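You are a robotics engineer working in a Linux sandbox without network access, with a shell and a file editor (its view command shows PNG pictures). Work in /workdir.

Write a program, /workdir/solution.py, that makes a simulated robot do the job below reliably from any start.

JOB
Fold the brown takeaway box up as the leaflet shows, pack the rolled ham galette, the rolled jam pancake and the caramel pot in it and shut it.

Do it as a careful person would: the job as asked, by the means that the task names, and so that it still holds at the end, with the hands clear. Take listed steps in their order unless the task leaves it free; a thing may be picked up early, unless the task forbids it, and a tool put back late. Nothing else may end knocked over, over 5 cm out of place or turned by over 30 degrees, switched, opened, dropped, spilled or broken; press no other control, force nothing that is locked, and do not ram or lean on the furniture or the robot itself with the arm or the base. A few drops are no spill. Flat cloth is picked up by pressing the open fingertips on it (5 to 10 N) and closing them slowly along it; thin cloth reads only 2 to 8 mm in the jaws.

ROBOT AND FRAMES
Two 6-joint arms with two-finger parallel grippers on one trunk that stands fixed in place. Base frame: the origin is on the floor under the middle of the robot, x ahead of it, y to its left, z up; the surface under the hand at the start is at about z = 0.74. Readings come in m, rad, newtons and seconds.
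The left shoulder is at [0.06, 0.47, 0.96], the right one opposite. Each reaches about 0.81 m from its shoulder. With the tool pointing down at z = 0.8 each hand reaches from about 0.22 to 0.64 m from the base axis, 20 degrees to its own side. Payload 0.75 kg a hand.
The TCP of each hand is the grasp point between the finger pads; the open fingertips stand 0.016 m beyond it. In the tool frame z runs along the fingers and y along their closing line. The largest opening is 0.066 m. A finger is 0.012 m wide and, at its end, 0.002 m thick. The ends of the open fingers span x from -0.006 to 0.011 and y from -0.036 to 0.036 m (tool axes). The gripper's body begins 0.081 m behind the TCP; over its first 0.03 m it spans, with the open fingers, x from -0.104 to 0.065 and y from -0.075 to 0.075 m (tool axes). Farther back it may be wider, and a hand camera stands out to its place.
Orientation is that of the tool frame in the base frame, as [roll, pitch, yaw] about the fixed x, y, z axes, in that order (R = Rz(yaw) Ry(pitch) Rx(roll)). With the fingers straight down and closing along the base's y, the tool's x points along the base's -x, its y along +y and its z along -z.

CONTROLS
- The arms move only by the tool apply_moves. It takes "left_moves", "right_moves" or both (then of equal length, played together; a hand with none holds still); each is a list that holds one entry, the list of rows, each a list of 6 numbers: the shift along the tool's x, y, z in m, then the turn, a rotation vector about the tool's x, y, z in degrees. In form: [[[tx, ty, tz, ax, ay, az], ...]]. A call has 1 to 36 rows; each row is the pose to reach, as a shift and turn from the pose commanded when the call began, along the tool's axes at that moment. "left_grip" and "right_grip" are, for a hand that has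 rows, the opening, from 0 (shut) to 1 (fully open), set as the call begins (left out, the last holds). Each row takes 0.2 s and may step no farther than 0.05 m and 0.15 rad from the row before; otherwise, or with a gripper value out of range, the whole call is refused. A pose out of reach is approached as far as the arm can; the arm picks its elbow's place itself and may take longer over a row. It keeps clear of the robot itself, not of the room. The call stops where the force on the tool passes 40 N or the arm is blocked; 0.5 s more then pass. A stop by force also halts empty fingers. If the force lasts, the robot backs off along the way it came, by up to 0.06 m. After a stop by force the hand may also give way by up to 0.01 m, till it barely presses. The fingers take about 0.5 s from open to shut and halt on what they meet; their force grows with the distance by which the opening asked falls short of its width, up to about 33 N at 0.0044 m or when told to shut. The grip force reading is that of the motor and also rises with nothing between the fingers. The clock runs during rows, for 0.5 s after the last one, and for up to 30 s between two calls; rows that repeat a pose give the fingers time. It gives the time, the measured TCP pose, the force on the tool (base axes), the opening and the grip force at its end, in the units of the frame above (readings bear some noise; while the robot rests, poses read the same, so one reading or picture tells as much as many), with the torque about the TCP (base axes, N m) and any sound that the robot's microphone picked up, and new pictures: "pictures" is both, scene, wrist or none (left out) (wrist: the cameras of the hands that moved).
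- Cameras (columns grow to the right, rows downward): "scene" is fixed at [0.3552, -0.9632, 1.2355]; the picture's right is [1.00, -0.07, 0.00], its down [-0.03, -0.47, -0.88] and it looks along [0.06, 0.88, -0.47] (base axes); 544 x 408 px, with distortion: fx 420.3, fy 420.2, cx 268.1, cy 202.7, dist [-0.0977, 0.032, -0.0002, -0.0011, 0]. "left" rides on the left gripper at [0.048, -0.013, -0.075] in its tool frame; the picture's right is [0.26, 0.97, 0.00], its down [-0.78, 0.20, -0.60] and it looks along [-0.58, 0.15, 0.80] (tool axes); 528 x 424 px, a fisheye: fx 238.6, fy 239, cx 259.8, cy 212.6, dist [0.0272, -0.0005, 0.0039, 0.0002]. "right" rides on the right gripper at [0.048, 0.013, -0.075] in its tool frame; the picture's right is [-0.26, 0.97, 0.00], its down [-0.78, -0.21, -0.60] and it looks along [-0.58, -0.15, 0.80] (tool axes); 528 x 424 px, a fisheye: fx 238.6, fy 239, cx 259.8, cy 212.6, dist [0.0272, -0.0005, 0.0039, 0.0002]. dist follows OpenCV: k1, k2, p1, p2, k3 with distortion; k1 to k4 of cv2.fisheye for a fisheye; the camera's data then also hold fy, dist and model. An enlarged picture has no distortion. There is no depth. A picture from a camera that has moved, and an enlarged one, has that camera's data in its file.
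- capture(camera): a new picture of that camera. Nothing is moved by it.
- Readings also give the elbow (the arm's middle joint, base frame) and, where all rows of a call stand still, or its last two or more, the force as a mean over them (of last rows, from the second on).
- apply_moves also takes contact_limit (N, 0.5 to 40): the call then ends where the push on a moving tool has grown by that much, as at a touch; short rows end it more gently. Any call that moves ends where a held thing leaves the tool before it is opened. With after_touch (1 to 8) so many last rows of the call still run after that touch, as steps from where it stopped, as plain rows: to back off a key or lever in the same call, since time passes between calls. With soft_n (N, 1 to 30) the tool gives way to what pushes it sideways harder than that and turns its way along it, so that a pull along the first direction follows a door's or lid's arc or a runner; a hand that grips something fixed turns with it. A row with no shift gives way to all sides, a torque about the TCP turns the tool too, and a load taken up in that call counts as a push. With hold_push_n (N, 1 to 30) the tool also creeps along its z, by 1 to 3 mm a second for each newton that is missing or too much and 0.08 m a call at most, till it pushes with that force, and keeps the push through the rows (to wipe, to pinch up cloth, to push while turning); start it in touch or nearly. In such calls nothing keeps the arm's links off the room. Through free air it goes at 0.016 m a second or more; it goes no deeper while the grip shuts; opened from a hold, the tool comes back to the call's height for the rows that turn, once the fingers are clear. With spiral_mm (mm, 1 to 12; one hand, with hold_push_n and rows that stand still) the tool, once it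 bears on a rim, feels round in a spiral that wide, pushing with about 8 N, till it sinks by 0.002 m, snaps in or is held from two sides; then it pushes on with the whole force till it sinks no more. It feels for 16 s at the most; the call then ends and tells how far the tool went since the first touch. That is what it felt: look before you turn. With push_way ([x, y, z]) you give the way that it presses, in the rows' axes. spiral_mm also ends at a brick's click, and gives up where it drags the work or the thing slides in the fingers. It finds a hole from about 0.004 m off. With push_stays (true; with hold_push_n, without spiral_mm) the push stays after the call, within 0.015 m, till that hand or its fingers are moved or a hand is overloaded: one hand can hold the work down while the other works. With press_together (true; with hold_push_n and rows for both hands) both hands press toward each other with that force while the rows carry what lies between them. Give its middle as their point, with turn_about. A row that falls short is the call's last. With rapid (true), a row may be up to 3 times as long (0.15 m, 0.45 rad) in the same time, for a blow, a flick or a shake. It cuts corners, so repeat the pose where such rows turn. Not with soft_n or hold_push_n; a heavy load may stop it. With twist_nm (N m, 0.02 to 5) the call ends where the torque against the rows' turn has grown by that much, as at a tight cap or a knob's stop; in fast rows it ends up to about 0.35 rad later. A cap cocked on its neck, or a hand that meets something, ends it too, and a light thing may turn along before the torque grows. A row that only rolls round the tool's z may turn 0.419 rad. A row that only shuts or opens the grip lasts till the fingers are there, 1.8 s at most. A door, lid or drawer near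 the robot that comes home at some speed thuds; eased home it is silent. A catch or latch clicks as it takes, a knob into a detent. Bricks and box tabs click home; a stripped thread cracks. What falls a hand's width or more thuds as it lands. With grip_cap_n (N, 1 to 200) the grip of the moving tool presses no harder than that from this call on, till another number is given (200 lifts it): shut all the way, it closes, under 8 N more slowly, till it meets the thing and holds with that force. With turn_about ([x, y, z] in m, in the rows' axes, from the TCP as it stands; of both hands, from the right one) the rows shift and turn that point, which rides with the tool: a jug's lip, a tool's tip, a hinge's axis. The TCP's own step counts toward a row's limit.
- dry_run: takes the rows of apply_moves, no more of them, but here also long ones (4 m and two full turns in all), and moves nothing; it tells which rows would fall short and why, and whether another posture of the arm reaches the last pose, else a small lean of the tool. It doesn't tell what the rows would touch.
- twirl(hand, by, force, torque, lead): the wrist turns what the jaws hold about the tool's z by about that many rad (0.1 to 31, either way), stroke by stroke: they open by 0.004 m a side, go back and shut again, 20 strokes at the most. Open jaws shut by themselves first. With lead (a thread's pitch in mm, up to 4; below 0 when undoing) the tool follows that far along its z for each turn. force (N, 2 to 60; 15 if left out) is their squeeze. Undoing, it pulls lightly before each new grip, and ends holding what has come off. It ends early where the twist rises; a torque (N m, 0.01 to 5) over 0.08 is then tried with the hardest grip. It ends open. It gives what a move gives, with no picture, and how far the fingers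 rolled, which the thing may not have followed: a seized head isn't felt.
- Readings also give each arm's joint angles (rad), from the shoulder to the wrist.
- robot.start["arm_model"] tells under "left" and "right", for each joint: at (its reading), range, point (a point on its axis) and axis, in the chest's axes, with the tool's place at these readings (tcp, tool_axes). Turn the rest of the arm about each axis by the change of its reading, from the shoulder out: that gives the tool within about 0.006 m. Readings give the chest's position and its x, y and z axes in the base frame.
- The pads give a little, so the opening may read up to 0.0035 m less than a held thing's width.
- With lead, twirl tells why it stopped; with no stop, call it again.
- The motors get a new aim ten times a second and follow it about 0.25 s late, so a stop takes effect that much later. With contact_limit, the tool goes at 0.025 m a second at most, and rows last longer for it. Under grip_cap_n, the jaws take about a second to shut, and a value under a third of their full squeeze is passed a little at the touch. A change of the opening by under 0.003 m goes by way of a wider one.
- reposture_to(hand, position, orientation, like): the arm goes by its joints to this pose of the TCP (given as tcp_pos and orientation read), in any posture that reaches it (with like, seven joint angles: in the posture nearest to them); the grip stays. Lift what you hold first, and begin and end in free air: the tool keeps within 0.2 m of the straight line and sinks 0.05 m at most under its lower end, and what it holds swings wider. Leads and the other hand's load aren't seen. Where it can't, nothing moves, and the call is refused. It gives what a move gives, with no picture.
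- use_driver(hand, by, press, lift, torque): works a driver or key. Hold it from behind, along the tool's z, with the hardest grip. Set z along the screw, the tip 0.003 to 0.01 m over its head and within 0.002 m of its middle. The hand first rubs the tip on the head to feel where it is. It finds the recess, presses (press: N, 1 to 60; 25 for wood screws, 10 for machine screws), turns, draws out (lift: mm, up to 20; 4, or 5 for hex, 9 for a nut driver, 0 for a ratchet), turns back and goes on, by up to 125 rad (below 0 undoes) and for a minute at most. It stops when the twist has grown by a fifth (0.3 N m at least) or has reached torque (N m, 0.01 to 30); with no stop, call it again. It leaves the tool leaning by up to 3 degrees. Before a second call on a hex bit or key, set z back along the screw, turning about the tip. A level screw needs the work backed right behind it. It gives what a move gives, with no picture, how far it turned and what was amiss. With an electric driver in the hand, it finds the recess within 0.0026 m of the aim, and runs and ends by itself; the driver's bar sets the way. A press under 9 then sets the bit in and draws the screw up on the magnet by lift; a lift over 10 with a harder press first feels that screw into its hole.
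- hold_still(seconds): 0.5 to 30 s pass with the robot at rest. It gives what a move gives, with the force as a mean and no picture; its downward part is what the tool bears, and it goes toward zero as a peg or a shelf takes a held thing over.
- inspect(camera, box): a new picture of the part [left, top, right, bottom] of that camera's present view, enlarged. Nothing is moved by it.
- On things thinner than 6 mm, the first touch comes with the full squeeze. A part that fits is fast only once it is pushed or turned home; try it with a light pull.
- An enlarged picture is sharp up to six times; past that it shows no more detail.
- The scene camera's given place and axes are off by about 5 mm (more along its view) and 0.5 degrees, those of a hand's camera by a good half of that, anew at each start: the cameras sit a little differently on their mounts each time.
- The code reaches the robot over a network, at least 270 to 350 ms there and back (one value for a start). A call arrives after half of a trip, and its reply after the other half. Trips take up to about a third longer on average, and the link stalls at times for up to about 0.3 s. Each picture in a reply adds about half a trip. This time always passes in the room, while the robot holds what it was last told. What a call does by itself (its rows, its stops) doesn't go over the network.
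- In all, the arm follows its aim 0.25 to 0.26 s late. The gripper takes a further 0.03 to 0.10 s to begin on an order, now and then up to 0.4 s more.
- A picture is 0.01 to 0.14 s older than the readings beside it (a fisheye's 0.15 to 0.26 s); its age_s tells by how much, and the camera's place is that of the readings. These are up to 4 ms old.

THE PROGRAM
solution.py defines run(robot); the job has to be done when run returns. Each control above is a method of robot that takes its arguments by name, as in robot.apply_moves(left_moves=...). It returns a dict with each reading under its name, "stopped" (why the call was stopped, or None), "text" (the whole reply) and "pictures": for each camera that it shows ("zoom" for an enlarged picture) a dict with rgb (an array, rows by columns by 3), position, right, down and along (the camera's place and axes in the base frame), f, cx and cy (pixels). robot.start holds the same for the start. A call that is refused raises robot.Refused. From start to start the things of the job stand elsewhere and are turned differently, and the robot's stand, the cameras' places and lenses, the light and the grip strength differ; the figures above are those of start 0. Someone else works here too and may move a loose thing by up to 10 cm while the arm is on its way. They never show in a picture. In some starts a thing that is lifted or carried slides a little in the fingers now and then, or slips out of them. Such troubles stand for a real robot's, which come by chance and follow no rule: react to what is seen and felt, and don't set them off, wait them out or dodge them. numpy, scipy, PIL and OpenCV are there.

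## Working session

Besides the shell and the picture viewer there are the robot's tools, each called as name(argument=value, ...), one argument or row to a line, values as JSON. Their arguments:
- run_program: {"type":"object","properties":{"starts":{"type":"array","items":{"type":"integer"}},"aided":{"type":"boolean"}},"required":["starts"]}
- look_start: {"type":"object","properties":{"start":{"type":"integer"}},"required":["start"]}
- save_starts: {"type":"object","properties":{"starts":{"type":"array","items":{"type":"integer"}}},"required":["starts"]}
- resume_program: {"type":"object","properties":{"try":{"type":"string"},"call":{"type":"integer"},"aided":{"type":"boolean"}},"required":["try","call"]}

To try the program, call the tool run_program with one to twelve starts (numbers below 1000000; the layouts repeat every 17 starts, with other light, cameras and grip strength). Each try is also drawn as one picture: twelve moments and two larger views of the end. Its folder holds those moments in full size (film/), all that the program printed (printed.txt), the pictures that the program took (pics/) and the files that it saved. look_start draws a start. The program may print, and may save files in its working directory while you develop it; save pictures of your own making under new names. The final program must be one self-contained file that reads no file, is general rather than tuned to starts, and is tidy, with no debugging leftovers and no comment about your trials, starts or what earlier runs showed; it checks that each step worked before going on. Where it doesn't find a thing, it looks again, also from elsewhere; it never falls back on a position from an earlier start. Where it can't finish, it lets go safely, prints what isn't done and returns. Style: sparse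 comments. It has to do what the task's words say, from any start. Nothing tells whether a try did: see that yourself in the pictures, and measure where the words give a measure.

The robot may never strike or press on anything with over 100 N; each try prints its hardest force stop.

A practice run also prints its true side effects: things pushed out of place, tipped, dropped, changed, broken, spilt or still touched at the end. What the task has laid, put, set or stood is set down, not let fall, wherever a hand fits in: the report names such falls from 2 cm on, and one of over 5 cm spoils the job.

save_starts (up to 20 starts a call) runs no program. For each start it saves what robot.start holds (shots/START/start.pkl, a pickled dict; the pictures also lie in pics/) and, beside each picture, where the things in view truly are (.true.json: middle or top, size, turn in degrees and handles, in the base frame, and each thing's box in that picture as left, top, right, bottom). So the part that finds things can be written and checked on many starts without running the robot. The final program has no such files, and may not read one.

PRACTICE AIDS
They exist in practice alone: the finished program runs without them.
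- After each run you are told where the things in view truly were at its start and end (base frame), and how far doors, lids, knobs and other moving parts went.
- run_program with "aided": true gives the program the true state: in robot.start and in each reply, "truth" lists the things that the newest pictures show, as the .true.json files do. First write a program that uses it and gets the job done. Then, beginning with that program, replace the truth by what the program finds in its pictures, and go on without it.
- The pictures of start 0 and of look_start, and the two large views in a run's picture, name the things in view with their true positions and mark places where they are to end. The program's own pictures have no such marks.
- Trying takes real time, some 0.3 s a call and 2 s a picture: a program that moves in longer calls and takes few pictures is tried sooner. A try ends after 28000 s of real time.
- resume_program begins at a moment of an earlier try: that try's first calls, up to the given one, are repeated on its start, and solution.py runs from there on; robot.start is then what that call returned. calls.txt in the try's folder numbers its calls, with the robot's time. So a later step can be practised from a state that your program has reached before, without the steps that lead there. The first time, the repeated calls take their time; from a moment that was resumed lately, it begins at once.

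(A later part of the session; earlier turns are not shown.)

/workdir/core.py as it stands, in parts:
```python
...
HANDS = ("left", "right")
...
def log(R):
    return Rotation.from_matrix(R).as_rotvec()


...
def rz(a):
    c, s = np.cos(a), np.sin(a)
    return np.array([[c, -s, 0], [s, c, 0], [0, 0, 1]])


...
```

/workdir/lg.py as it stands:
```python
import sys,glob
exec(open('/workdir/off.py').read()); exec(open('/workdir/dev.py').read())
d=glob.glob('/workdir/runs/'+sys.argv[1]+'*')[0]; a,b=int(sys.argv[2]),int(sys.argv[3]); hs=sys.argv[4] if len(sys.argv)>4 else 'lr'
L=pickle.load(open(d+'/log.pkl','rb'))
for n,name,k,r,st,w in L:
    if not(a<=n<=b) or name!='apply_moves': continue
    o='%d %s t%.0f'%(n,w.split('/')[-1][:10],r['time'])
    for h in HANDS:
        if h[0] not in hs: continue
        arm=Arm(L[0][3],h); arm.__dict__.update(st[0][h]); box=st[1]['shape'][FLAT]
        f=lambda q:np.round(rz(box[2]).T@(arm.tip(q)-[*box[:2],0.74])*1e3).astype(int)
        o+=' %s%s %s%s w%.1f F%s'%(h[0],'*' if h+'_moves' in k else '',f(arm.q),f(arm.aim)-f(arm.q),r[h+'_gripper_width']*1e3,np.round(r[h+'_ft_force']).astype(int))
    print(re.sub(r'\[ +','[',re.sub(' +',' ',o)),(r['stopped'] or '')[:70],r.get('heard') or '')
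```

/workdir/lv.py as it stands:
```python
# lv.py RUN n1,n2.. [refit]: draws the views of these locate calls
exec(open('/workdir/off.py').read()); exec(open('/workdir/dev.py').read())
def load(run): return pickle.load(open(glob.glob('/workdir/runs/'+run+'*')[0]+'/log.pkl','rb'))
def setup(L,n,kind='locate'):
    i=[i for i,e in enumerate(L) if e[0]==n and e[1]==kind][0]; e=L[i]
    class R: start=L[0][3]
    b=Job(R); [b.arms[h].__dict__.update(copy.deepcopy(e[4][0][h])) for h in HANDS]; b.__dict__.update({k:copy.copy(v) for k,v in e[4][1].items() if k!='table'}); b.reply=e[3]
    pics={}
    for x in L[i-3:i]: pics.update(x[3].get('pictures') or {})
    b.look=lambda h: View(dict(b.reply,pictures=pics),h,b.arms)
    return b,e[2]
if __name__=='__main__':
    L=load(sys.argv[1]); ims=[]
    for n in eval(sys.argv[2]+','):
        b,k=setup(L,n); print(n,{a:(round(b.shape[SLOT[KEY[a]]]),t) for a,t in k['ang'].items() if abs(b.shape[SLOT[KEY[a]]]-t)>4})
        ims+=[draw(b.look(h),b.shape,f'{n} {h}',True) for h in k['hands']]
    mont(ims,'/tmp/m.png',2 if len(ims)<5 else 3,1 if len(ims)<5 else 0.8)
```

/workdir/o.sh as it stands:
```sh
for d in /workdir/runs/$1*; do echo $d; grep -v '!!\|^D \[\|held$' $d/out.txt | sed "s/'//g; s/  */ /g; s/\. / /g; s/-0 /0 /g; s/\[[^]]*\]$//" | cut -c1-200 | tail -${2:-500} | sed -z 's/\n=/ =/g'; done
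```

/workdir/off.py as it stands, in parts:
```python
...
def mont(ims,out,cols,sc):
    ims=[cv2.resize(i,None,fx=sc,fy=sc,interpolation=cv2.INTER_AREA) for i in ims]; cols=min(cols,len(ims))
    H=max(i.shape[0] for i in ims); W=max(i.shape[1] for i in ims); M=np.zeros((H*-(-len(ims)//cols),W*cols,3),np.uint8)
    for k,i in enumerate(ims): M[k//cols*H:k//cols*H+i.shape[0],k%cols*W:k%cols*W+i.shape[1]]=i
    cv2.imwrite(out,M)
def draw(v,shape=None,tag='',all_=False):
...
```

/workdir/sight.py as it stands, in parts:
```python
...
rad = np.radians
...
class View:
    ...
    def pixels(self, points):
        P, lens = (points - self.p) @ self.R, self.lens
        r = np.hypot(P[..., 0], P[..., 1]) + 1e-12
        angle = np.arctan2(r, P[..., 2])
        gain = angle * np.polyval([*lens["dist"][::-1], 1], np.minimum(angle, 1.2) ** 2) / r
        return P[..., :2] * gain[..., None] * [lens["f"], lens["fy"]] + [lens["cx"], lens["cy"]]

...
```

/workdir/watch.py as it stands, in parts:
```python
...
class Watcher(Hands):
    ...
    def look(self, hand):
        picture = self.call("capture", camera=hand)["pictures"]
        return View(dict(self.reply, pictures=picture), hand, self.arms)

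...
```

```bash
cd /workdir && python3 - <<'E'
import pickle
L=pickle.load(open('runs/067_start9/log.pkl','rb'))
for e in L:
    if e[0]==94 and e[1]=='apply_moves': print(e[3]['text'][:900])
E
python3 lg.py 067_start9 76 100 r; echo; python3 lg.py 067_start3 88 125 r; sh o.sh 067_start6
```

```text
time: 238.4
left_tcp_pos: [0.3619, 0.0468, 0.8962]
left_orientation: [-3.109, 0.206, 1.614]
left_ft_force: [3.4, -3.5, -2.8]
left_ft_torque: [-0.04, 0.02, 0.03]
left_gripper_width: 0.0659
left_finger_force: 0.1
left_joint angles: [0.895, 0.541, 0.0, 1.351, 0.164, 1.108, -0.7]
left_elbow: [0.189, 0.3102, 1.1862]
right_tcp_pos: [0.2592, -0.2095, 0.7662]
right_orientation: [-3.047, -0.016, -1.674]
right_ft_force: [1.0, 1.8, 4.0]
right_ft_torque: [-0.2, 0.15, -0.08]
right_gripper_width: 0.0477
right_finger_force: 0.2
right_joint angles: [0.974, 0.363, 0.0, 2.22, -0.18, 0.536, -0.342]
right_elbow: [0.1511, -0.336, 1.219]
right hand out of reach, approached as far as the arm can: row 1 (row 1: the arm would meet the robot's body; short by 0.003 m and 0.0 rad)
right joints allow a turn about the tool's z of: [0.0, 0.0]
chest position: [0.0001, 0.0002, 0.96]
chest axes: [[1.0, 0.0, 0.0], [0.0, 1
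76 hover t213 r* [103 0 75][1 0 0] w50.0 F[-11 -7 2]  
79 take_side t216 r* [94 -1 12][0 1 0] w50.0 F[3 2 4]  
80 take_side t218 r* [93 1 12][1 -1 -1] w1.9 F[-2 -2 8]  
81 drag t220 r* [141 -10 12][0 0 0] w1.9 F[-10 -6 5]  
82 hold t222 r* [94 1 12][-1 0 0] w1.9 F[1 0 18]  
85 let_go t225 r* [94 -2 8][0 1 4] w40.0 F[-8 -4 2]  
86 let_go t227 r* [96 -1 75][-2 0 0] w40.0 F[6 3 -5]  
87 hover t231 r* [-120 -103 70][-1 -1 1] w47.7 F[5 6 -4]  
90 hover t234 r* [-119 -104 71][-2 0 0] w47.7 F[6 8 -4]  
93 pinch_ear t237 r* [-127 -104 11][1 0 -2] w47.7 F[2 2 5]  
94 pinch_ear t238 r* [-127 -105 11][12 1 -12] w47.7 F[1 2 4]  
97 withdraw t242 r [-127 -106 10][0 1 1] w47.7 F[-1 -1 0]  
98 withdraw t243 r [-127 -105 10][0 0 1] w47.7 F[0 -1 1]  
99 withdraw t245 r [-127 -105 11][0 0 0] w47.7 F[1 -1 -1]  
100 withdraw t246 r* [-127 -105 10][0 0 1] w57.7 F[2 5 0]  

88 hover t232 r* [104 1 75][0 -1 0] w50.0 F[-9 -6 3]  
91 take_side t236 r* [95 -1 13][-1 1 -1] w50.0 F[3 1 4]  
92 take_side t238 r* [94 0 12][0 0 -1] w1.9 F[2 -1 8]  
93 drag t241 r* [176 -16 13][-1 -1 -1] w1.9 F[-13 -6 5]  
94 hold t242 r* [95 0 12][0 0 1] w1.9 F[-4 -4 18]  
97 let_go t245 r* [94 0 6][2 0 6] w39.9 F[-8 -4 0]  
98 let_go t247 r* [96 0 74][0 0 1] w39.9 F[-1 1 -8]  
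99 hover t251 r* [-120 -102 70][-1 -2 1] w47.9 F[8 8 -4]  
102 hover t254 r* [-119 -103 71][-2 -1 0] w47.9 F[7 7 -5]  
105 pinch_ear t257 r* [-128 -106 9][2 2 0] w47.9 F[0 1 5]  
106 pinch_ear t261 r* [-119 -103 3][3 -1 -4] w46.8 F[-11 -9 21]  
107 pinch_ear t262 r* [-116 -103 2][0 -1 -3] w41.4 F[-8 -7 22]  
108 withdraw t264 r [-121 -103 3][0 -1 -4] w41.4 F[-8 -7 22]  
109 withdraw t265 r [-121 -102 3][0 -2 -4] w41.4 F[-8 -6 22]  
110 withdraw t267 r [-121 -102 3][0 -2 -4] w41.4 F[-8 -7 22]  
111 withdraw t268 r* [-121 -103 4][0 1 -1] w51.2 F[1 1 -7]  
112 withdraw t269 r* [-121 -102 43][0 0 0] w61.3 F[0 0 -9]  
113 withdraw t271 r* [-121 -102 93][0 0 0] w65.9 F[0 0 -7]  
114 stand_by t272 r [-121 -101 94][0 -1 -1] w65.9 F[1 0 -7]  
115 stand_by t273 r* [-121 -101 94][0 -1 -1] w65.9 F[1 0 -7]  
116 stand_by t277 r* [11 -171 131][1 1 -1] w65.9 F[-10 -2 -1]  
119 hover t283 r* [-119 -104 70][-2 0 1] w48.1 F[2 1 5]  
122 pinch_ear t286 r* [-126 -105 9][0 1 0] w48.1 F[2 2 4]  
123 pinch_ear t289 r* [-119 -102 2][3 -2 -3] w46.8 F[-10 -8 21]  
124 pinch_ear t291 r* [-116 -101 3][0 -3 -4] w41.2 F[-7 -5 20]  
125 withdraw t292 r [-121 -101 3][0 -3 -4] w41.2 F[-7 -5 20]  
/workdir/runs/067_start6
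gauge  =14 set up
D stop the ear was missed
L67 Sp23 @356 -123 0 e -1 0 0.2 
L80 Sp70 @353 -119 1 e -1 0 -0.2  =80 far side
L89 Sp90 @426 -123 -7 e -1 -1 -0.2 
L94 Sp71 @421 -124 -6 e -1 0 -0.1 
L108 Sn23 @425 -122 -6 e 0 -1 -0.2 
L121 Sn66 @424 -120 -5 e -1 -1 -0.2  =121 near side
L130 Sn89 @368 -122 0 e 0 0 0.1 
L138 Sp65 EFp65 @368 -122 0 e 0 -1 -0.0  =138 far front ear
L150 EFn80 @364 -125 0 e 0 0 0.2  =150 near front ear
L164 F42 EFn86 Sp62 @364 -124 0 e 0 -3 -0.1  =164 front wall
L202 F90 EFn90 T78 Sp89 I102 EFp90 @371 -70 1 e 0 4 -0.2 
 >> 204 seat_front heard: click, click
L214 T94 I85 @371 -71 1 e 0 -1 -0.2 {T: (65, 94), I: (47, 85)}
L217 @371 -71 1 e 0 -1 -0.2 {T: (63, 94), I: (47, 85)}
L223 @364 -67 0 e 0 0 -0.2 {I: (47, 85), T: (63, 94)}
L246 I88 @369 -68 1 e 0 2 -0.1 {T: (4, 93)} =258 inner wall
L275 EBp85 @365 -32 0 e 0 -1 -0.0  =275 far back ear
L286 EBn86 @365 -32 0 e 0 -1 -0.0  =286 near back ear =300 back wall
L319 B88 Wp94 @365 -35 -1 e -1 0 -0.0  =319 far wing
L339 Wn94 @388 -34 7 e -1 0 -0.0  =339 near wing
L352 K53 @368 -31 0 e 0 -1 0.2 181 0.88 {L: (20, 2)}
L359 @368 -31 0 e 0 0 -0.1 {L: (9, 2)} =359 tuck
D rake galette
F364 galette true [ 647 232 752 -158 0] uv [280 262.] err 6 1 0 False
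D carry galette [654 234 21.] -> [419 -37 90.] lean 32 off 11 cpu 25
F367 galette true [ 647 232 752 -158 0] uv [281 261.] err 5 1 0 True
F376 galette true [421 -31 755 89 0] uv [51 -1.] err 0 -8 1 True =376 galette
D carry pancake [376 237 111.] -> [317 -37 90.] lean 7 off 0 cpu 26
F380 pancake true [376 236 752 -68 0] uv [ 5 266.] err 0 2 0 True
F389 pancake true [320 -39 755 -89 0] uv [-50 -9.] err -1 1 0 True =389 pancake
D carry pot [524 144 0.] -> [368 -31 105.] lean 7 off 0 cpu 27
F392 pot true [525 143 749 11 0] uv [154 174.] err 1 0 0 True
F401 pot true [372 -28 752 11 0] uv [2 2.] err -1 -1 0 True =401 pot
L407 B30 @370 -30 0 e -1 0 -0.2 
F409 galette true [431 -31 755 89 0] uv [61 -0.] err 1 7 1 False
D carry galette [433 -23 90.] -> [420 -36 89.] lean 24 off -2 cpu 28
F412 galette true [431 -31 755 89 0] uv [61 -0.] err -3 -1 1 True
F419 galette true [403 -38 755 88 0] uv [45 2.] err -2 0 2 False
F421 pancake true [316 -55 755 -66 0] uv [-41 -17.] err -2 6 -3 False
D carry pancake [313 -49 111.] -> [318 -35 89.] lean 0 off 30 cpu 29
F424 pancake true [316 -55 755 -66 0] uv [-41 -17.] err 2 -4 0 False
D carry pancake [318 -60 114.] -> [318 -35 89.] lean 0 off 42 cpu 29
F427 pancake true [316 -55 755 -66 0] uv [-41 -17.] err 2 -3 0 True
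F436 pancake true [318 -29 755 -93 0] uv [-30 8.] err 0 -5 0 True
F444 pot true [374 -8 765 101 48] uv [25 31.] err -4 -2 0 False
L447 B33 EBp88 @347 -37 -2 e -1 0 0.0 
L456 @365 -32 0 e -2 0 0.2 
#459 (under, 0.0) L4 box [366 -33 -0.6] [ -3.6 -142.3 127.7] 
#461 (corner, 0.0658) B90 EBn90 L25 box [366 -33 -0.7] [ -0.6 -78.3 66.7] 
#464 (stop, 0.0206) T90 box [366.3 -29 -0.3] [ 1 80 49.7] 
#466 (half, 0.0658) L62 box [366.7 -29 -0.3] [ -0.8 -68.7 57.2] 
#470 (over, 0.0655) K60 box [366 -27 -0.7] [ -1.3 80.6 110.2] 
#472 (folded, 0.0347) B86 L75 K91 box [368 -30.3 -0.7] [-0.2 71.7 82.4] 
#474 (pushed, 0.0347) L72 K102 box [375.7 -37 -2.4] [ 0.3 68.3 82.3] 
#476 (in, 0.0339) B90 I91 L77 K112 box [374.7 -40 -1.7] [-0.1 69.7 63.2] 
#478 (down, 0.0658) L91 K90 box [372 -37 -2.] [ -6.7 -55.3 45 ] 
#480 (pressed, 0.0) box [372 -37 -2.] [-13.9 66.4 50.1] 
#482 (right off, 0.0) K87 box [372 -36.9 -2.2] [-14 65.9 49.7] 
#484 (shut, 0.0) box [371.7 -36 -1.7] [-10.8 62.2 109.4]  =489 close
#491 creep box 
#493 creep box 
```

```bash
cd /workdir && for r in 067_start6 067_start12 067_start3 067_start9; do echo $r; python3 lg.py $r 15 230 r | grep pinch_ear | head -12; done; python3 - <<'E'
import json
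for n in (9,14,3):
    for c in ('scene',):
        for t in json.load(open(f'/workdir/shots/{n}/pics/000_{c}.true.json'))['things']:
            if 'leaflet' in t['name']: print(n,t)
E
grep -n "def box_points" -A16 sight.py; grep -n "def blank" -A42 sight.py
```

```text
067_start6
22 pinch_ear t105 r* [-128 -105 10][2 1 -1] w47.9 F[1 2 4]  
23 pinch_ear t108 r* [-117 -103 1][1 -1 -2] w46.9 F[-11 -10 20]  
24 pinch_ear t110 r* [-115 -102 2][-1 -2 -3] w41.3 F[-8 -7 16]  
42 pinch_ear t137 r* [-127 -104 8][1 0 1] w47.9 F[1 0 5]  
43 pinch_ear t140 r* [-119 -104 -1][4 0 -1] w47.3 F[-9 -10 13]  
44 pinch_ear t142 r* [-117 -104 -1][2 0 0] w46.2 F[-8 -8 11]  
51 pinch_ear t155 r* [124 -105 8][2 1 1] w48.3 F[-3 -2 3]  
52 pinch_ear t159 r* [118 -105 0][-3 1 -2] w48.3 F[15 7 0]  
53 pinch_ear t161 r* [117 -105 0][-1 1 -2] w46.2 F[2 2 0]  
95 pinch_ear t236 r* [-127 -104 8][1 0 1] w47.9 F[1 0 4]  
96 pinch_ear t239 r* [-117 -105 -1][2 1 -1] w47.6 F[-8 -9 12]  
97 pinch_ear t241 r* [-116 -105 -1][1 1 0] w46.2 F[-7 -7 10]  
067_start12
46 pinch_ear t150 r* [123 -104 8][3 0 1] w48.1 F[-6 -3 3]  
47 pinch_ear t153 r* [118 -105 1][-2 1 -2] w48.1 F[13 7 -1]  
48 pinch_ear t155 r* [118 -105 1][-2 1 -2] w46.4 F[4 2 0]  
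93 pinch_ear t233 r* [-126 -105 9][0 1 0] w47.8 F[2 2 4]  
94 pinch_ear t236 r* [-120 -103 2][4 -1 -4] w47.0 F[-11 -8 22]  
95 pinch_ear t238 r* [-117 -102 2][1 -2 -3] w41.3 F[-7 -6 20]  
110 pinch_ear t262 r* [-126 -104 9][0 0 0] w48.1 F[2 2 4]  
111 pinch_ear t265 r* [-118 -104 -1][2 0 -1] w47.5 F[-8 -9 13]  
112 pinch_ear t267 r* [-117 -104 -1][1 0 -1] w46.2 F[-7 -8 10]  
067_start3
58 pinch_ear t174 r* [124 -105 9][2 1 0] w48.1 F[3 0 5]  
59 pinch_ear t178 r* [117 -105 0][-1 1 -1] w47.9 F[10 1 2]  
60 pinch_ear t179 r* [116 -105 0][0 1 -1] w46.4 F[7 1 4]  
105 pinch_ear t257 r* [-128 -106 9][2 2 0] w47.9 F[0 1 5]  
106 pinch_ear t261 r* [-119 -103 3][3 -1 -4] w46.8 F[-11 -9 21]  
107 pinch_ear t262 r* [-116 -103 2][0 -1 -3] w41.4 F[-8 -7 22]  
122 pinch_ear t286 r* [-126 -105 9][0 1 0] w48.1 F[2 2 4]  
123 pinch_ear t289 r* [-119 -102 2][3 -2 -3] w46.8 F[-10 -8 21]  
124 pinch_ear t291 r* [-116 -101 3][0 -3 -4] w41.2 F[-7 -5 20]  
150 pinch_ear t330 r* [-126 -104 9][0 0 0] w47.9 F[3 2 5]  
151 pinch_ear t334 r* [-120 -102 2][4 -2 -3] w46.6 F[-13 -10 24]  
152 pinch_ear t336 r* [-118 -102 2][2 -2 -3] w41.8 F[-10 -10 23]  
067_start9
46 pinch_ear t156 r* [126 -104 8][0 0 1] w48.1 F[1 0 3]  
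47 pinch_ear t160 r* [117 -106 0][-1 2 -1] w48.1 F[11 9 -2]  
48 pinch_ear t162 r* [117 -106 0][-1 2 -1] w46.2 F[8 6 0]  
93 pinch_ear t237 r* [-127 -104 11][1 0 -2] w47.7 F[2 2 5]  
94 pinch_ear t238 r* [-127 -105 11][12 1 -12] w47.7 F[1 2 4]  
111 pinch_ear t265 r* [-126 -104 10][0 0 -1] w47.7 F[2 2 4]  
112 pinch_ear t266 r* [-126 -105 10][10 1 -12] w47.7 F[1 2 4]  
129 pinch_ear t292 r* [-124 -104 9][-2 0 0] w47.7 F[0 2 5]  
130 pinch_ear t293 r* [-124 -104 8][8 0 -9] w47.7 F[1 2 4]  
147 pinch_ear t319 r* [-125 -104 9][-1 0 0] w47.7 F[2 1 4]  
148 pinch_ear t320 r* [-126 -105 9][11 1 -10] w47.7 F[1 1 4]  
165 pinch_ear t347 r* [-125 -105 9][-1 1 0] w47.7 F[1 2 4]  
63:def box_points(shape):
64-    return np.concatenate([BORDERS[name][0] @ R.T + p for name, (R, p) in panel_frames(shape).items()])
65-
66-
67-def sample(image, uv):
68-    flat = np.resize(uv.astype(np.float32), (uv.size // 2048 + 1, 1024, 2))
69-    values = cv2.remap(image, flat, None, cv2.INTER_LINEAR)
70-    return values.reshape(-1, *image.shape[2:])[:uv.size // 2].reshape(uv.shape[:-1] + image.shape[2:])
71-
72-
73-class View:
74-    """A picture of a hand camera, with the part of it that the robot itself leaves free."""
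75-
76-    def __init__(self, reply, hand, arms):
77-        self.lens = picture = reply["pictures"][hand]
78-        self.arm, self.q = arms[hand], arms[hand].q
79-        p, R = read_pose(reply, hand)
8:def blank():
9-    """Parent, hinge distance, direction and outline of each panel of the flat box (mm; v points to its front)."""
10-    def whole(*half):
11-        return list(half) + [(-u, v) for u, v in half[::-1]]
12-
13-    panels = {
14-        "floor": (None, 0, V, whole((94, -84), (94, 84))),
15-        "front": ("floor", 84, V, whole((95.5, 84), (95.5, 137.3))),
16-        "rim": ("front", 137.3, V, whole((91, 137.3), (91, 144))),
17-        "inner": ("rim", 144, V, whole((91, 144), (88, 195), (70, 195), (68.5, 198), (35.5, 198), (34, 195))),
18-        "back": ("floor", 84, -V, whole((94, -84), (94, -136.9))),
19-        "lid": ("back", 136.9, -V, whole((90, -136.9), (90, -294))),
20-        "tuck": ("lid", 294, -V, whole((84, -294), (73, -338))),
21-    }
22-    ear = [(97, 80.7), (144.5, 80.7), (144.5, 121), (135, 140), (97, 140)]
23-    wing = [(89.4, -140), (97, -143), (108, -150), (118, -161), (127, -175), (134, -190), (134, -269), (89.4, -287)]
24-    for s in (1, -1):
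25-        panels["side", s] = "floor", 94, s * U, np.multiply([(94, -80.7), (147, -80.7), (147, 80.7), (94, 80.7)], (s, 1))
26-        panels["wing", s] = "lid", 89.4, s * U, np.multiply(wing, (s, 1))
27-        for e in (1, -1):
28-            panels["ear", s, e] = ("side", s), 80.7, e * V, np.multiply(ear, (s, e))
29-    return panels
30-
31-
32-def border(corners, step=5.0):
33-    """Points along an outline, on the card's lower and upper face, and which of them lie clear of its corners."""
34-    corners = np.array(corners, float)
35-    points, clear = [], []
36-    for a, b in zip(corners, np.roll(corners, -1, 0)):
37-        n = max(round(np.linalg.norm(b - a) / step), 1)
38-        points += list(np.linspace(a, b, n, endpoint=False))
39-        clear += [i > 0 for i in range(n)]
40-    return np.array([[(u, v, 0), (u, v, 3)] for u, v in points]) / 1000, np.array(clear)
41-
42-
43-PANELS = blank()
44-BORDERS = {name: border(panel[3]) for name, panel in PANELS.items()}
45-# The shape of the box is a vector: position (3), rotation vector (3), then the angle of each hinge in degrees.
46-SLOT = {name: 5 + i for i, name in enumerate(PANELS)}
47-OWNER = np.concatenate([[SLOT[name]] * len(b[0]) for name, b in BORDERS.items()])
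48-STRAIGHT = np.concatenate([b[1] for b in BORDERS.values()])
49-FLAT = [0, 1, 5]
50-PLATFORM = border([(178, -620), (178, 620), (-100, 620), (-100, -620)], 25)[0][:, 0]
```

```bash
cd /workdir; python3 - <<'E'
import pickle,glob
for d in sorted(glob.glob('runs/067*')):
    L=pickle.load(open(d+'/log.pkl','rb'))
    for e in L:
        t=[t for t in e[3].get('truth') or [] if 'leaflet' in t['name']]
        if t: print(d,e[0],t[0]); break
E
ls runs/067_start9/film runs/067_start9/pics | head -30; cat off.py
```

```text
runs/067_start12 43 {'name': 'box leaflet', 'centre': [0.729, -0.251, 0.873], 'size': [0.42, 0.193, 0.265], 'yaw': -98.0, 'tilt': 0, 'foot_top_z': [0.74, 1.005]}
runs/067_start6 48 {'name': 'box leaflet', 'centre': [0.742, -0.185, 0.873], 'size': [0.42, 0.193, 0.265], 'yaw': -96.0, 'tilt': 0, 'foot_top_z': [0.74, 1.005]}
runs/067_start9 43 {'name': 'box leaflet', 'centre': [0.618, -0.225, 0.873], 'size': [0.42, 0.193, 0.265], 'yaw': -91.0, 'tilt': 0, 'foot_top_z': [0.74, 1.005]}
runs/067_start9/film:
00_0s.png
01_17s.png
02_40s.png
03_71s.png
04_110s.png
05_134s.png
06_160s.png
07_195s.png
08_231s.png
09_292s.png
10_344s.png
11_394s.png

runs/067_start9/pics:
000_left.json
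000_left.png
000_right.json
000_right.png
000_scene.json
000_scene.png
003_left.json
003_left.png
003_right.json
003_right.png
005_left.json
005_left.png
005_right.json
005_right.png
007_left.json
import pickle,time,glob,json,sys
for f in 'core sight watch steps food job'.split(): exec(open(f'/workdir/{f}.py').read())
np.set_printoptions(precision=3,suppress=True,linewidth=170,legacy='1.25')
def mont(ims,out,cols,sc):
    ims=[cv2.resize(i,None,fx=sc,fy=sc,interpolation=cv2.INTER_AREA) for i in ims]; cols=min(cols,len(ims))
    H=max(i.shape[0] for i in ims); W=max(i.shape[1] for i in ims); M=np.zeros((H*-(-len(ims)//cols),W*cols,3),np.uint8)
    for k,i in enumerate(ims): M[k//cols*H:k//cols*H+i.shape[0],k%cols*W:k%cols*W+i.shape[1]]=i
    cv2.imwrite(out,M)
def draw(v,shape=None,tag='',all_=False):
    im=v.lens['rgb'][:,:,::-1].copy()
    cv2.drawContours(im,cv2.findContours(v.free.astype(np.uint8),cv2.RETR_LIST,cv2.CHAIN_APPROX_NONE)[0],-1,(255,120,0),1)
    if shape is not None:
        P=box_points(shape); idx,n,e,f=v.edges(P,3); uv=v.pixels(P[idx])
        if all_:
            for u in v.pixels(P[:,1]): cv2.circle(im,tuple(int(x) for x in np.round(u)),0,(255,0,255),-1)
        for u,ee,nn,ff in zip(uv,e,n,f): cv2.circle(im,tuple(int(x) for x in np.round(u)),1,(0,255,0) if ff and abs((u-ee)@nn)<1.5 else (0,0,255),-1)
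    cv2.putText(im,str(tag),(3,20),0,0.6,(0,255,255),2)
    return im
def mkview(r,h,arms):
    for k,a in arms.items(): a.q=a.ik(*read_pose(r,k))
    return View(r,h,arms)
```

View /workdir/runs/067_start9/film.png

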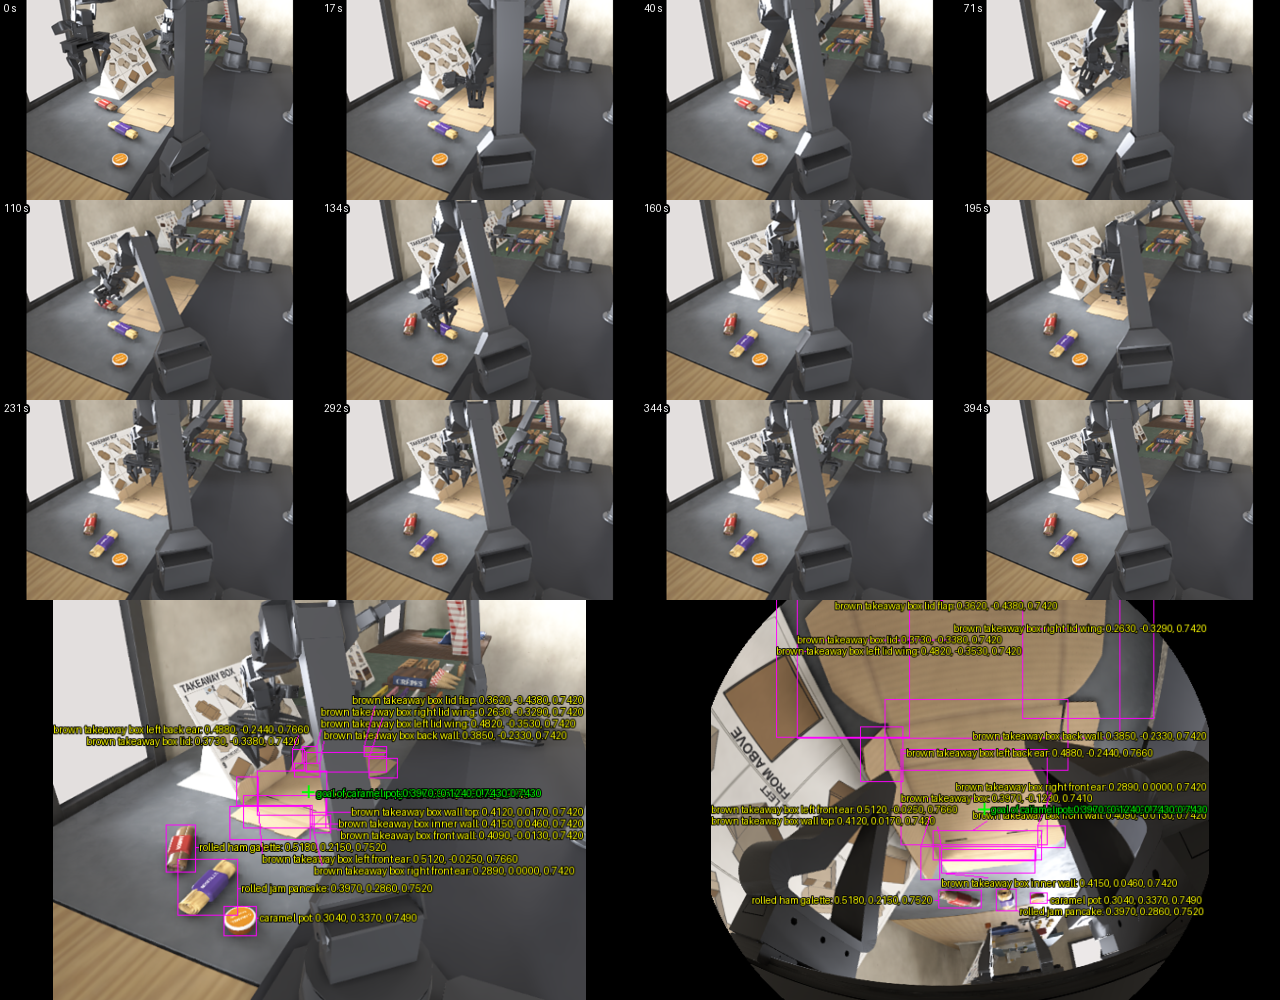

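```bash
cd /workdir && python3 - <<'E'
exec(open('lv.py').read().split("if __name__")[0])
L=load('067_start9'); last=None
for e in L:
    t=[t for t in e[3].get('truth') or [] if 'leaflet' in t['name']]
    if t and (t[0]['centre'],t[0]['yaw'])!=last: last=(t[0]['centre'],t[0]['yaw']); print(e[0],last)
b,k=setup(L,84)
ims=[]
for h in HANDS:
    v=b.look(h); im=draw(v,b.shape,h,True)
    c=np.array([0.618,-0.225,0.74]); R=rz(rad(-1))
    for x,z in ((-0.0965,0),(0.0965,0),(0.0335,0.265)):
        for u in v.pixels(np.array([c+R@[x,y,z] for y in np.linspace(-.21,.21,40)])): cv2.circle(im,tuple(int(a) for a in u),1,(0,0,255),-1)
    for y in(-.21,.21):
        for u in v.pixels(np.array([c+R@[-0.0965+0.13*t,y,0.265*t] for t in np.linspace(0,1,40)])): cv2.circle(im,tuple(int(a) for a in u),1,(0,255,255),-1)
    ims.append(im)
mont(ims,'/tmp/m.png',2,1.2)
E
```

```text
43 ([0.618, -0.225, 0.873], -91.0)
85 ([0.62, -0.225, 0.873], -91.0)
```

View /tmp/m.png

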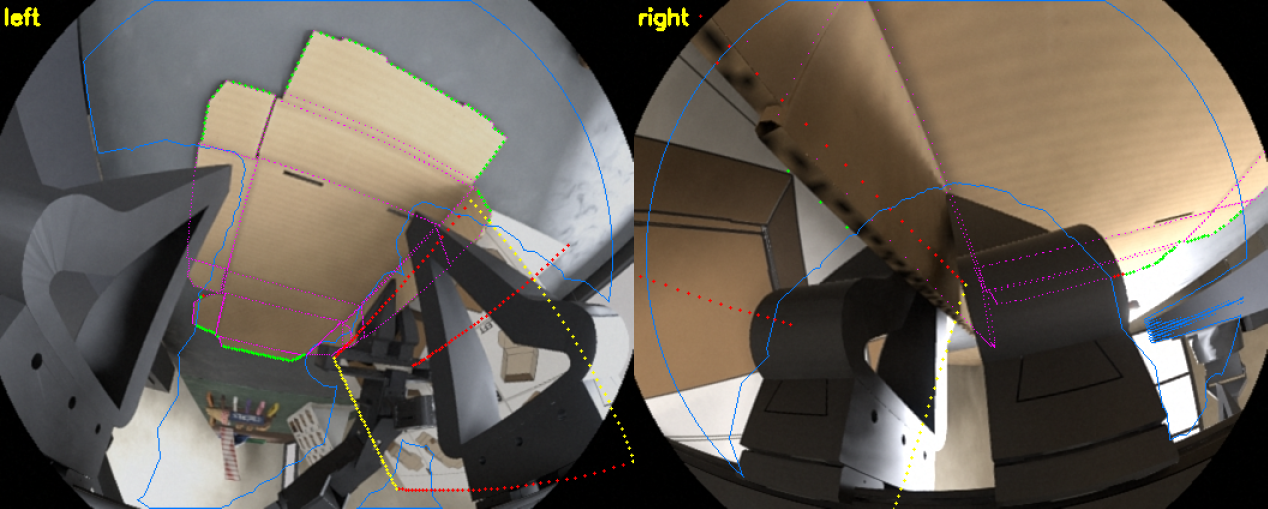

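```bash
cd /workdir && sed -n 73,135p sight.py; sed -n '/^FOODS/,$p' sight.py
```

```text
class View:
    """A picture of a hand camera, with the part of it that the robot itself leaves free."""

    def __init__(self, reply, hand, arms):
        self.lens = picture = reply["pictures"][hand]
        self.arm, self.q = arms[hand], arms[hand].q
        p, R = read_pose(reply, hand)
        self.mount = R.T @ (picture["position"] - p), R.T @ frame(picture["along"], np.array(picture["down"]))
        self.p, self.R = self.place()
        self.rgb = cv2.GaussianBlur(picture["rgb"].astype(np.float32), (0, 0), 0.8)
        rows, columns = np.indices(self.rgb.shape[:2])
        free = (np.hypot(columns - picture["cx"], rows - picture["cy"]) < 1.05 * picture["f"]).astype(np.uint8)
        for h, arm in arms.items():
            for ball in arm.balls(arm.q, reply[h + "_gripper_width"])[:2 * len(FINGER) if h == hand else None]:
                self.cover(free, ball[:3], ball[3] + (0.004 if h == hand else 0.008))
        for height in np.linspace(0.768, 0.832, 9):
            cv2.fillPoly(free, [self.pixels(PLATFORM + height * UP).astype(np.int32)], 0)
        self.free = free.astype(np.float32)
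        if self.arm.grey is None:
            self.arm.grey = self.table_colour()
        self.rgb *= self.arm.grey.mean() / self.arm.grey
        red, green, blue = np.moveaxis(self.rgb, -1, 0)
        burnt = picture["rgb"] > 248
        red[:] = np.maximum(red, burnt[..., 0] * (2 * green - blue))
        self.warmth = red - blue
        self.card = np.clip((self.warmth - 20 - 0.12 * blue) / 12, burnt[..., 1] - 1.0, 1).astype(np.float32) * self.free

    def place(self, cal=None):
        cal = self.arm.cal if cal is None else cal
        p, R = self.arm.pose(self.q, cal)
        return p + R @ (self.mount[0] + cal[9:12]), R @ self.mount[1] @ rot(cal[6:9])

    def pixels(self, points):
        P, lens = (points - self.p) @ self.R, self.lens
        r = np.hypot(P[..., 0], P[..., 1]) + 1e-12
        angle = np.arctan2(r, P[..., 2])
        gain = angle * np.polyval([*lens["dist"][::-1], 1], np.minimum(angle, 1.2) ** 2) / r
        return P[..., :2] * gain[..., None] * [lens["f"], lens["fy"]] + [lens["cx"], lens["cy"]]

    def table_colour(self):
        uv = self.pixels(np.mgrid[0.26:0.54:0.01, -0.4:0.3:0.01, 0:1].reshape(3, -1).T + TABLE * UP)
        seen = sample(self.rgb, uv)[sample(self.free, uv) > 0.9]
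        brown = (seen[:, 0] - seen[:, 2]) / (seen.sum(1) + 1)
        return np.median(seen[np.abs(brown - np.percentile(brown, 12)) < 0.015], 0)

    def cover(self, mask, centre, radius):
        ring = np.exp(1j * np.linspace(0, 2 * np.pi, 12, endpoint=False))
        across = frame(centre - self.p, self.R[:, 1] + 0.1)[:, :2]
        rim = self.pixels(centre + radius * np.column_stack([ring.real, ring.imag]) @ across.T)
        if (centre - self.p) @ self.R[:, 2] > -radius:
            cv2.fillPoly(mask, [rim.astype(np.int32)], 0)

    def silhouette(self, uv):
        mask = np.zeros(self.free.shape, np.uint8)
        for panel in np.split((uv * 16).astype(np.int32), np.flatnonzero(np.diff(OWNER)) + 1):
            for face in (0, 1):
                cv2.fillPoly(mask, [np.ascontiguousarray(panel[:, face])], 1, shift=4)
        return mask

    def overlap(self, points):
        mask = self.silhouette(self.pixels(points))
        return cv2.mean(self.card, mask)[0] * cv2.countNonZero(mask)

FOODS = {"galette": (0.064, 0.0215, 0.024), "pancake": (0.064, 0.0215, 0.024), "pot": (0.025, 0.025, 0.018)}
CELL = 0.002


class Mosaic:
    """The table as seen from above, blended from several views."""

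    def __init__(self, views, shape, low, high):
        self.xy = np.moveaxis(np.mgrid[low[0]:high[0]:CELL, low[1]:high[1]:CELL], 0, -1)
        self.views = [(view, view.silhouette(view.pixels(box_points(shape)))) for view in views]

    def blend(self, height):
        """Red, green and blue at this height, how much of it is the box, and whether it was seen."""
        points = np.dstack([self.xy, np.full(self.xy.shape[:2], TABLE + height)])
        total = 0
        for view, box in self.views:
            layers = sample(np.dstack([view.rgb, box]), view.pixels(points))
            steep = (view.p[2] - TABLE) / np.linalg.norm(points - view.p, axis=2)
            weight = sample(view.free, view.pixels(points)) ** 4 * steep ** 6 * (steep > 0.4) * (1.01 - layers[..., 3])
            total = total + np.dstack([layers, np.ones_like(weight)]) * weight[..., None]
        return *np.moveaxis(total[..., :4] / (total[..., 4:] + 1e-12), -1, 0), total[..., 4] > 1e-6

    def bare(self):
        red, green, blue, box, seen = self.blend(0)
        return seen & ((np.abs(red - blue) + np.abs(red + blue - 2 * green) < 25) | (box > 0.1))

    def best(self, score):
        return self.xy[score >= score.max() - 0.01].mean(0), score.max()

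    def roll(self, name):
        """A roll is told by its paper band, red for the galette and purple for the pancake."""
        red, green, blue, box, seen = self.blend(0.013)
        warmth = (red - blue) * (1 if name == "galette" else -1)
        band = np.clip(np.minimum((red + blue - 2 * green - 40) / 20, warmth / 10), -1, 1) * seen
        band = cv2.morphologyEx(band, cv2.MORPH_CLOSE, np.ones((7, 7)))
        dough = np.clip((red - blue - 25) / 15, -1, 1) * seen * (1 - box) + 0.6 * box
        offsets = np.moveaxis(np.mgrid[-35:36, -35:36], 0, -1) * CELL
        found = []
        for yaw in rad(np.arange(0, 180, 3)):
            along, across = np.moveaxis(np.abs(offsets @ rz(yaw)[:2, :2]), -1, 0)
            middle, whole = (np.clip(np.minimum(half - along, 0.021 - across) / 0.006 + 0.5, 0, 1) for half in (0.028, 0.064))
            paper = cv2.filter2D(band, -1, middle)
            score = (paper + cv2.filter2D(dough, -1, whole - middle)) / whole.sum()
            xy, top = self.best(np.where(paper > 0.5 * middle.sum(), score, -1))
            found.append((top, *xy, yaw))
        return np.array(max(found)[1:]) if max(found)[0] > 0.5 else None

    def pot(self):
        """The pot is a white ring round an orange lid."""
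        red, _, blue, _, seen = self.blend(0.019)

        def ring(image, radius):
            shifts = radius / CELL * np.exp(1j * rad(np.arange(0, 360, 20)))
            return np.array([cv2.warpAffine(image, np.array([[1, 0, s.real], [0, 1, s.imag]]), image.shape[::-1]) for s in shifts])

        white = np.clip((ring(blue, 0.0235) - ring(blue, 0.032)) / 60, -1, 1) * ring(seen * 1.0, 0.033)
        orange = np.clip((ring(red - blue, 0.016) - ring(red - blue, 0.025)) / 60, -1, 1) * ring(seen * 1.0, 0.026)
        xy, top = self.best((np.percentile(white, 30, 0) + np.percentile(orange, 30, 0) + white.mean(0) + orange.mean(0)) / 4)
        return np.append(xy, 0.0) if top > 0.55 else None

    def find(self, name):
        return self.pot() if name == "pot" else self.roll(name)
```

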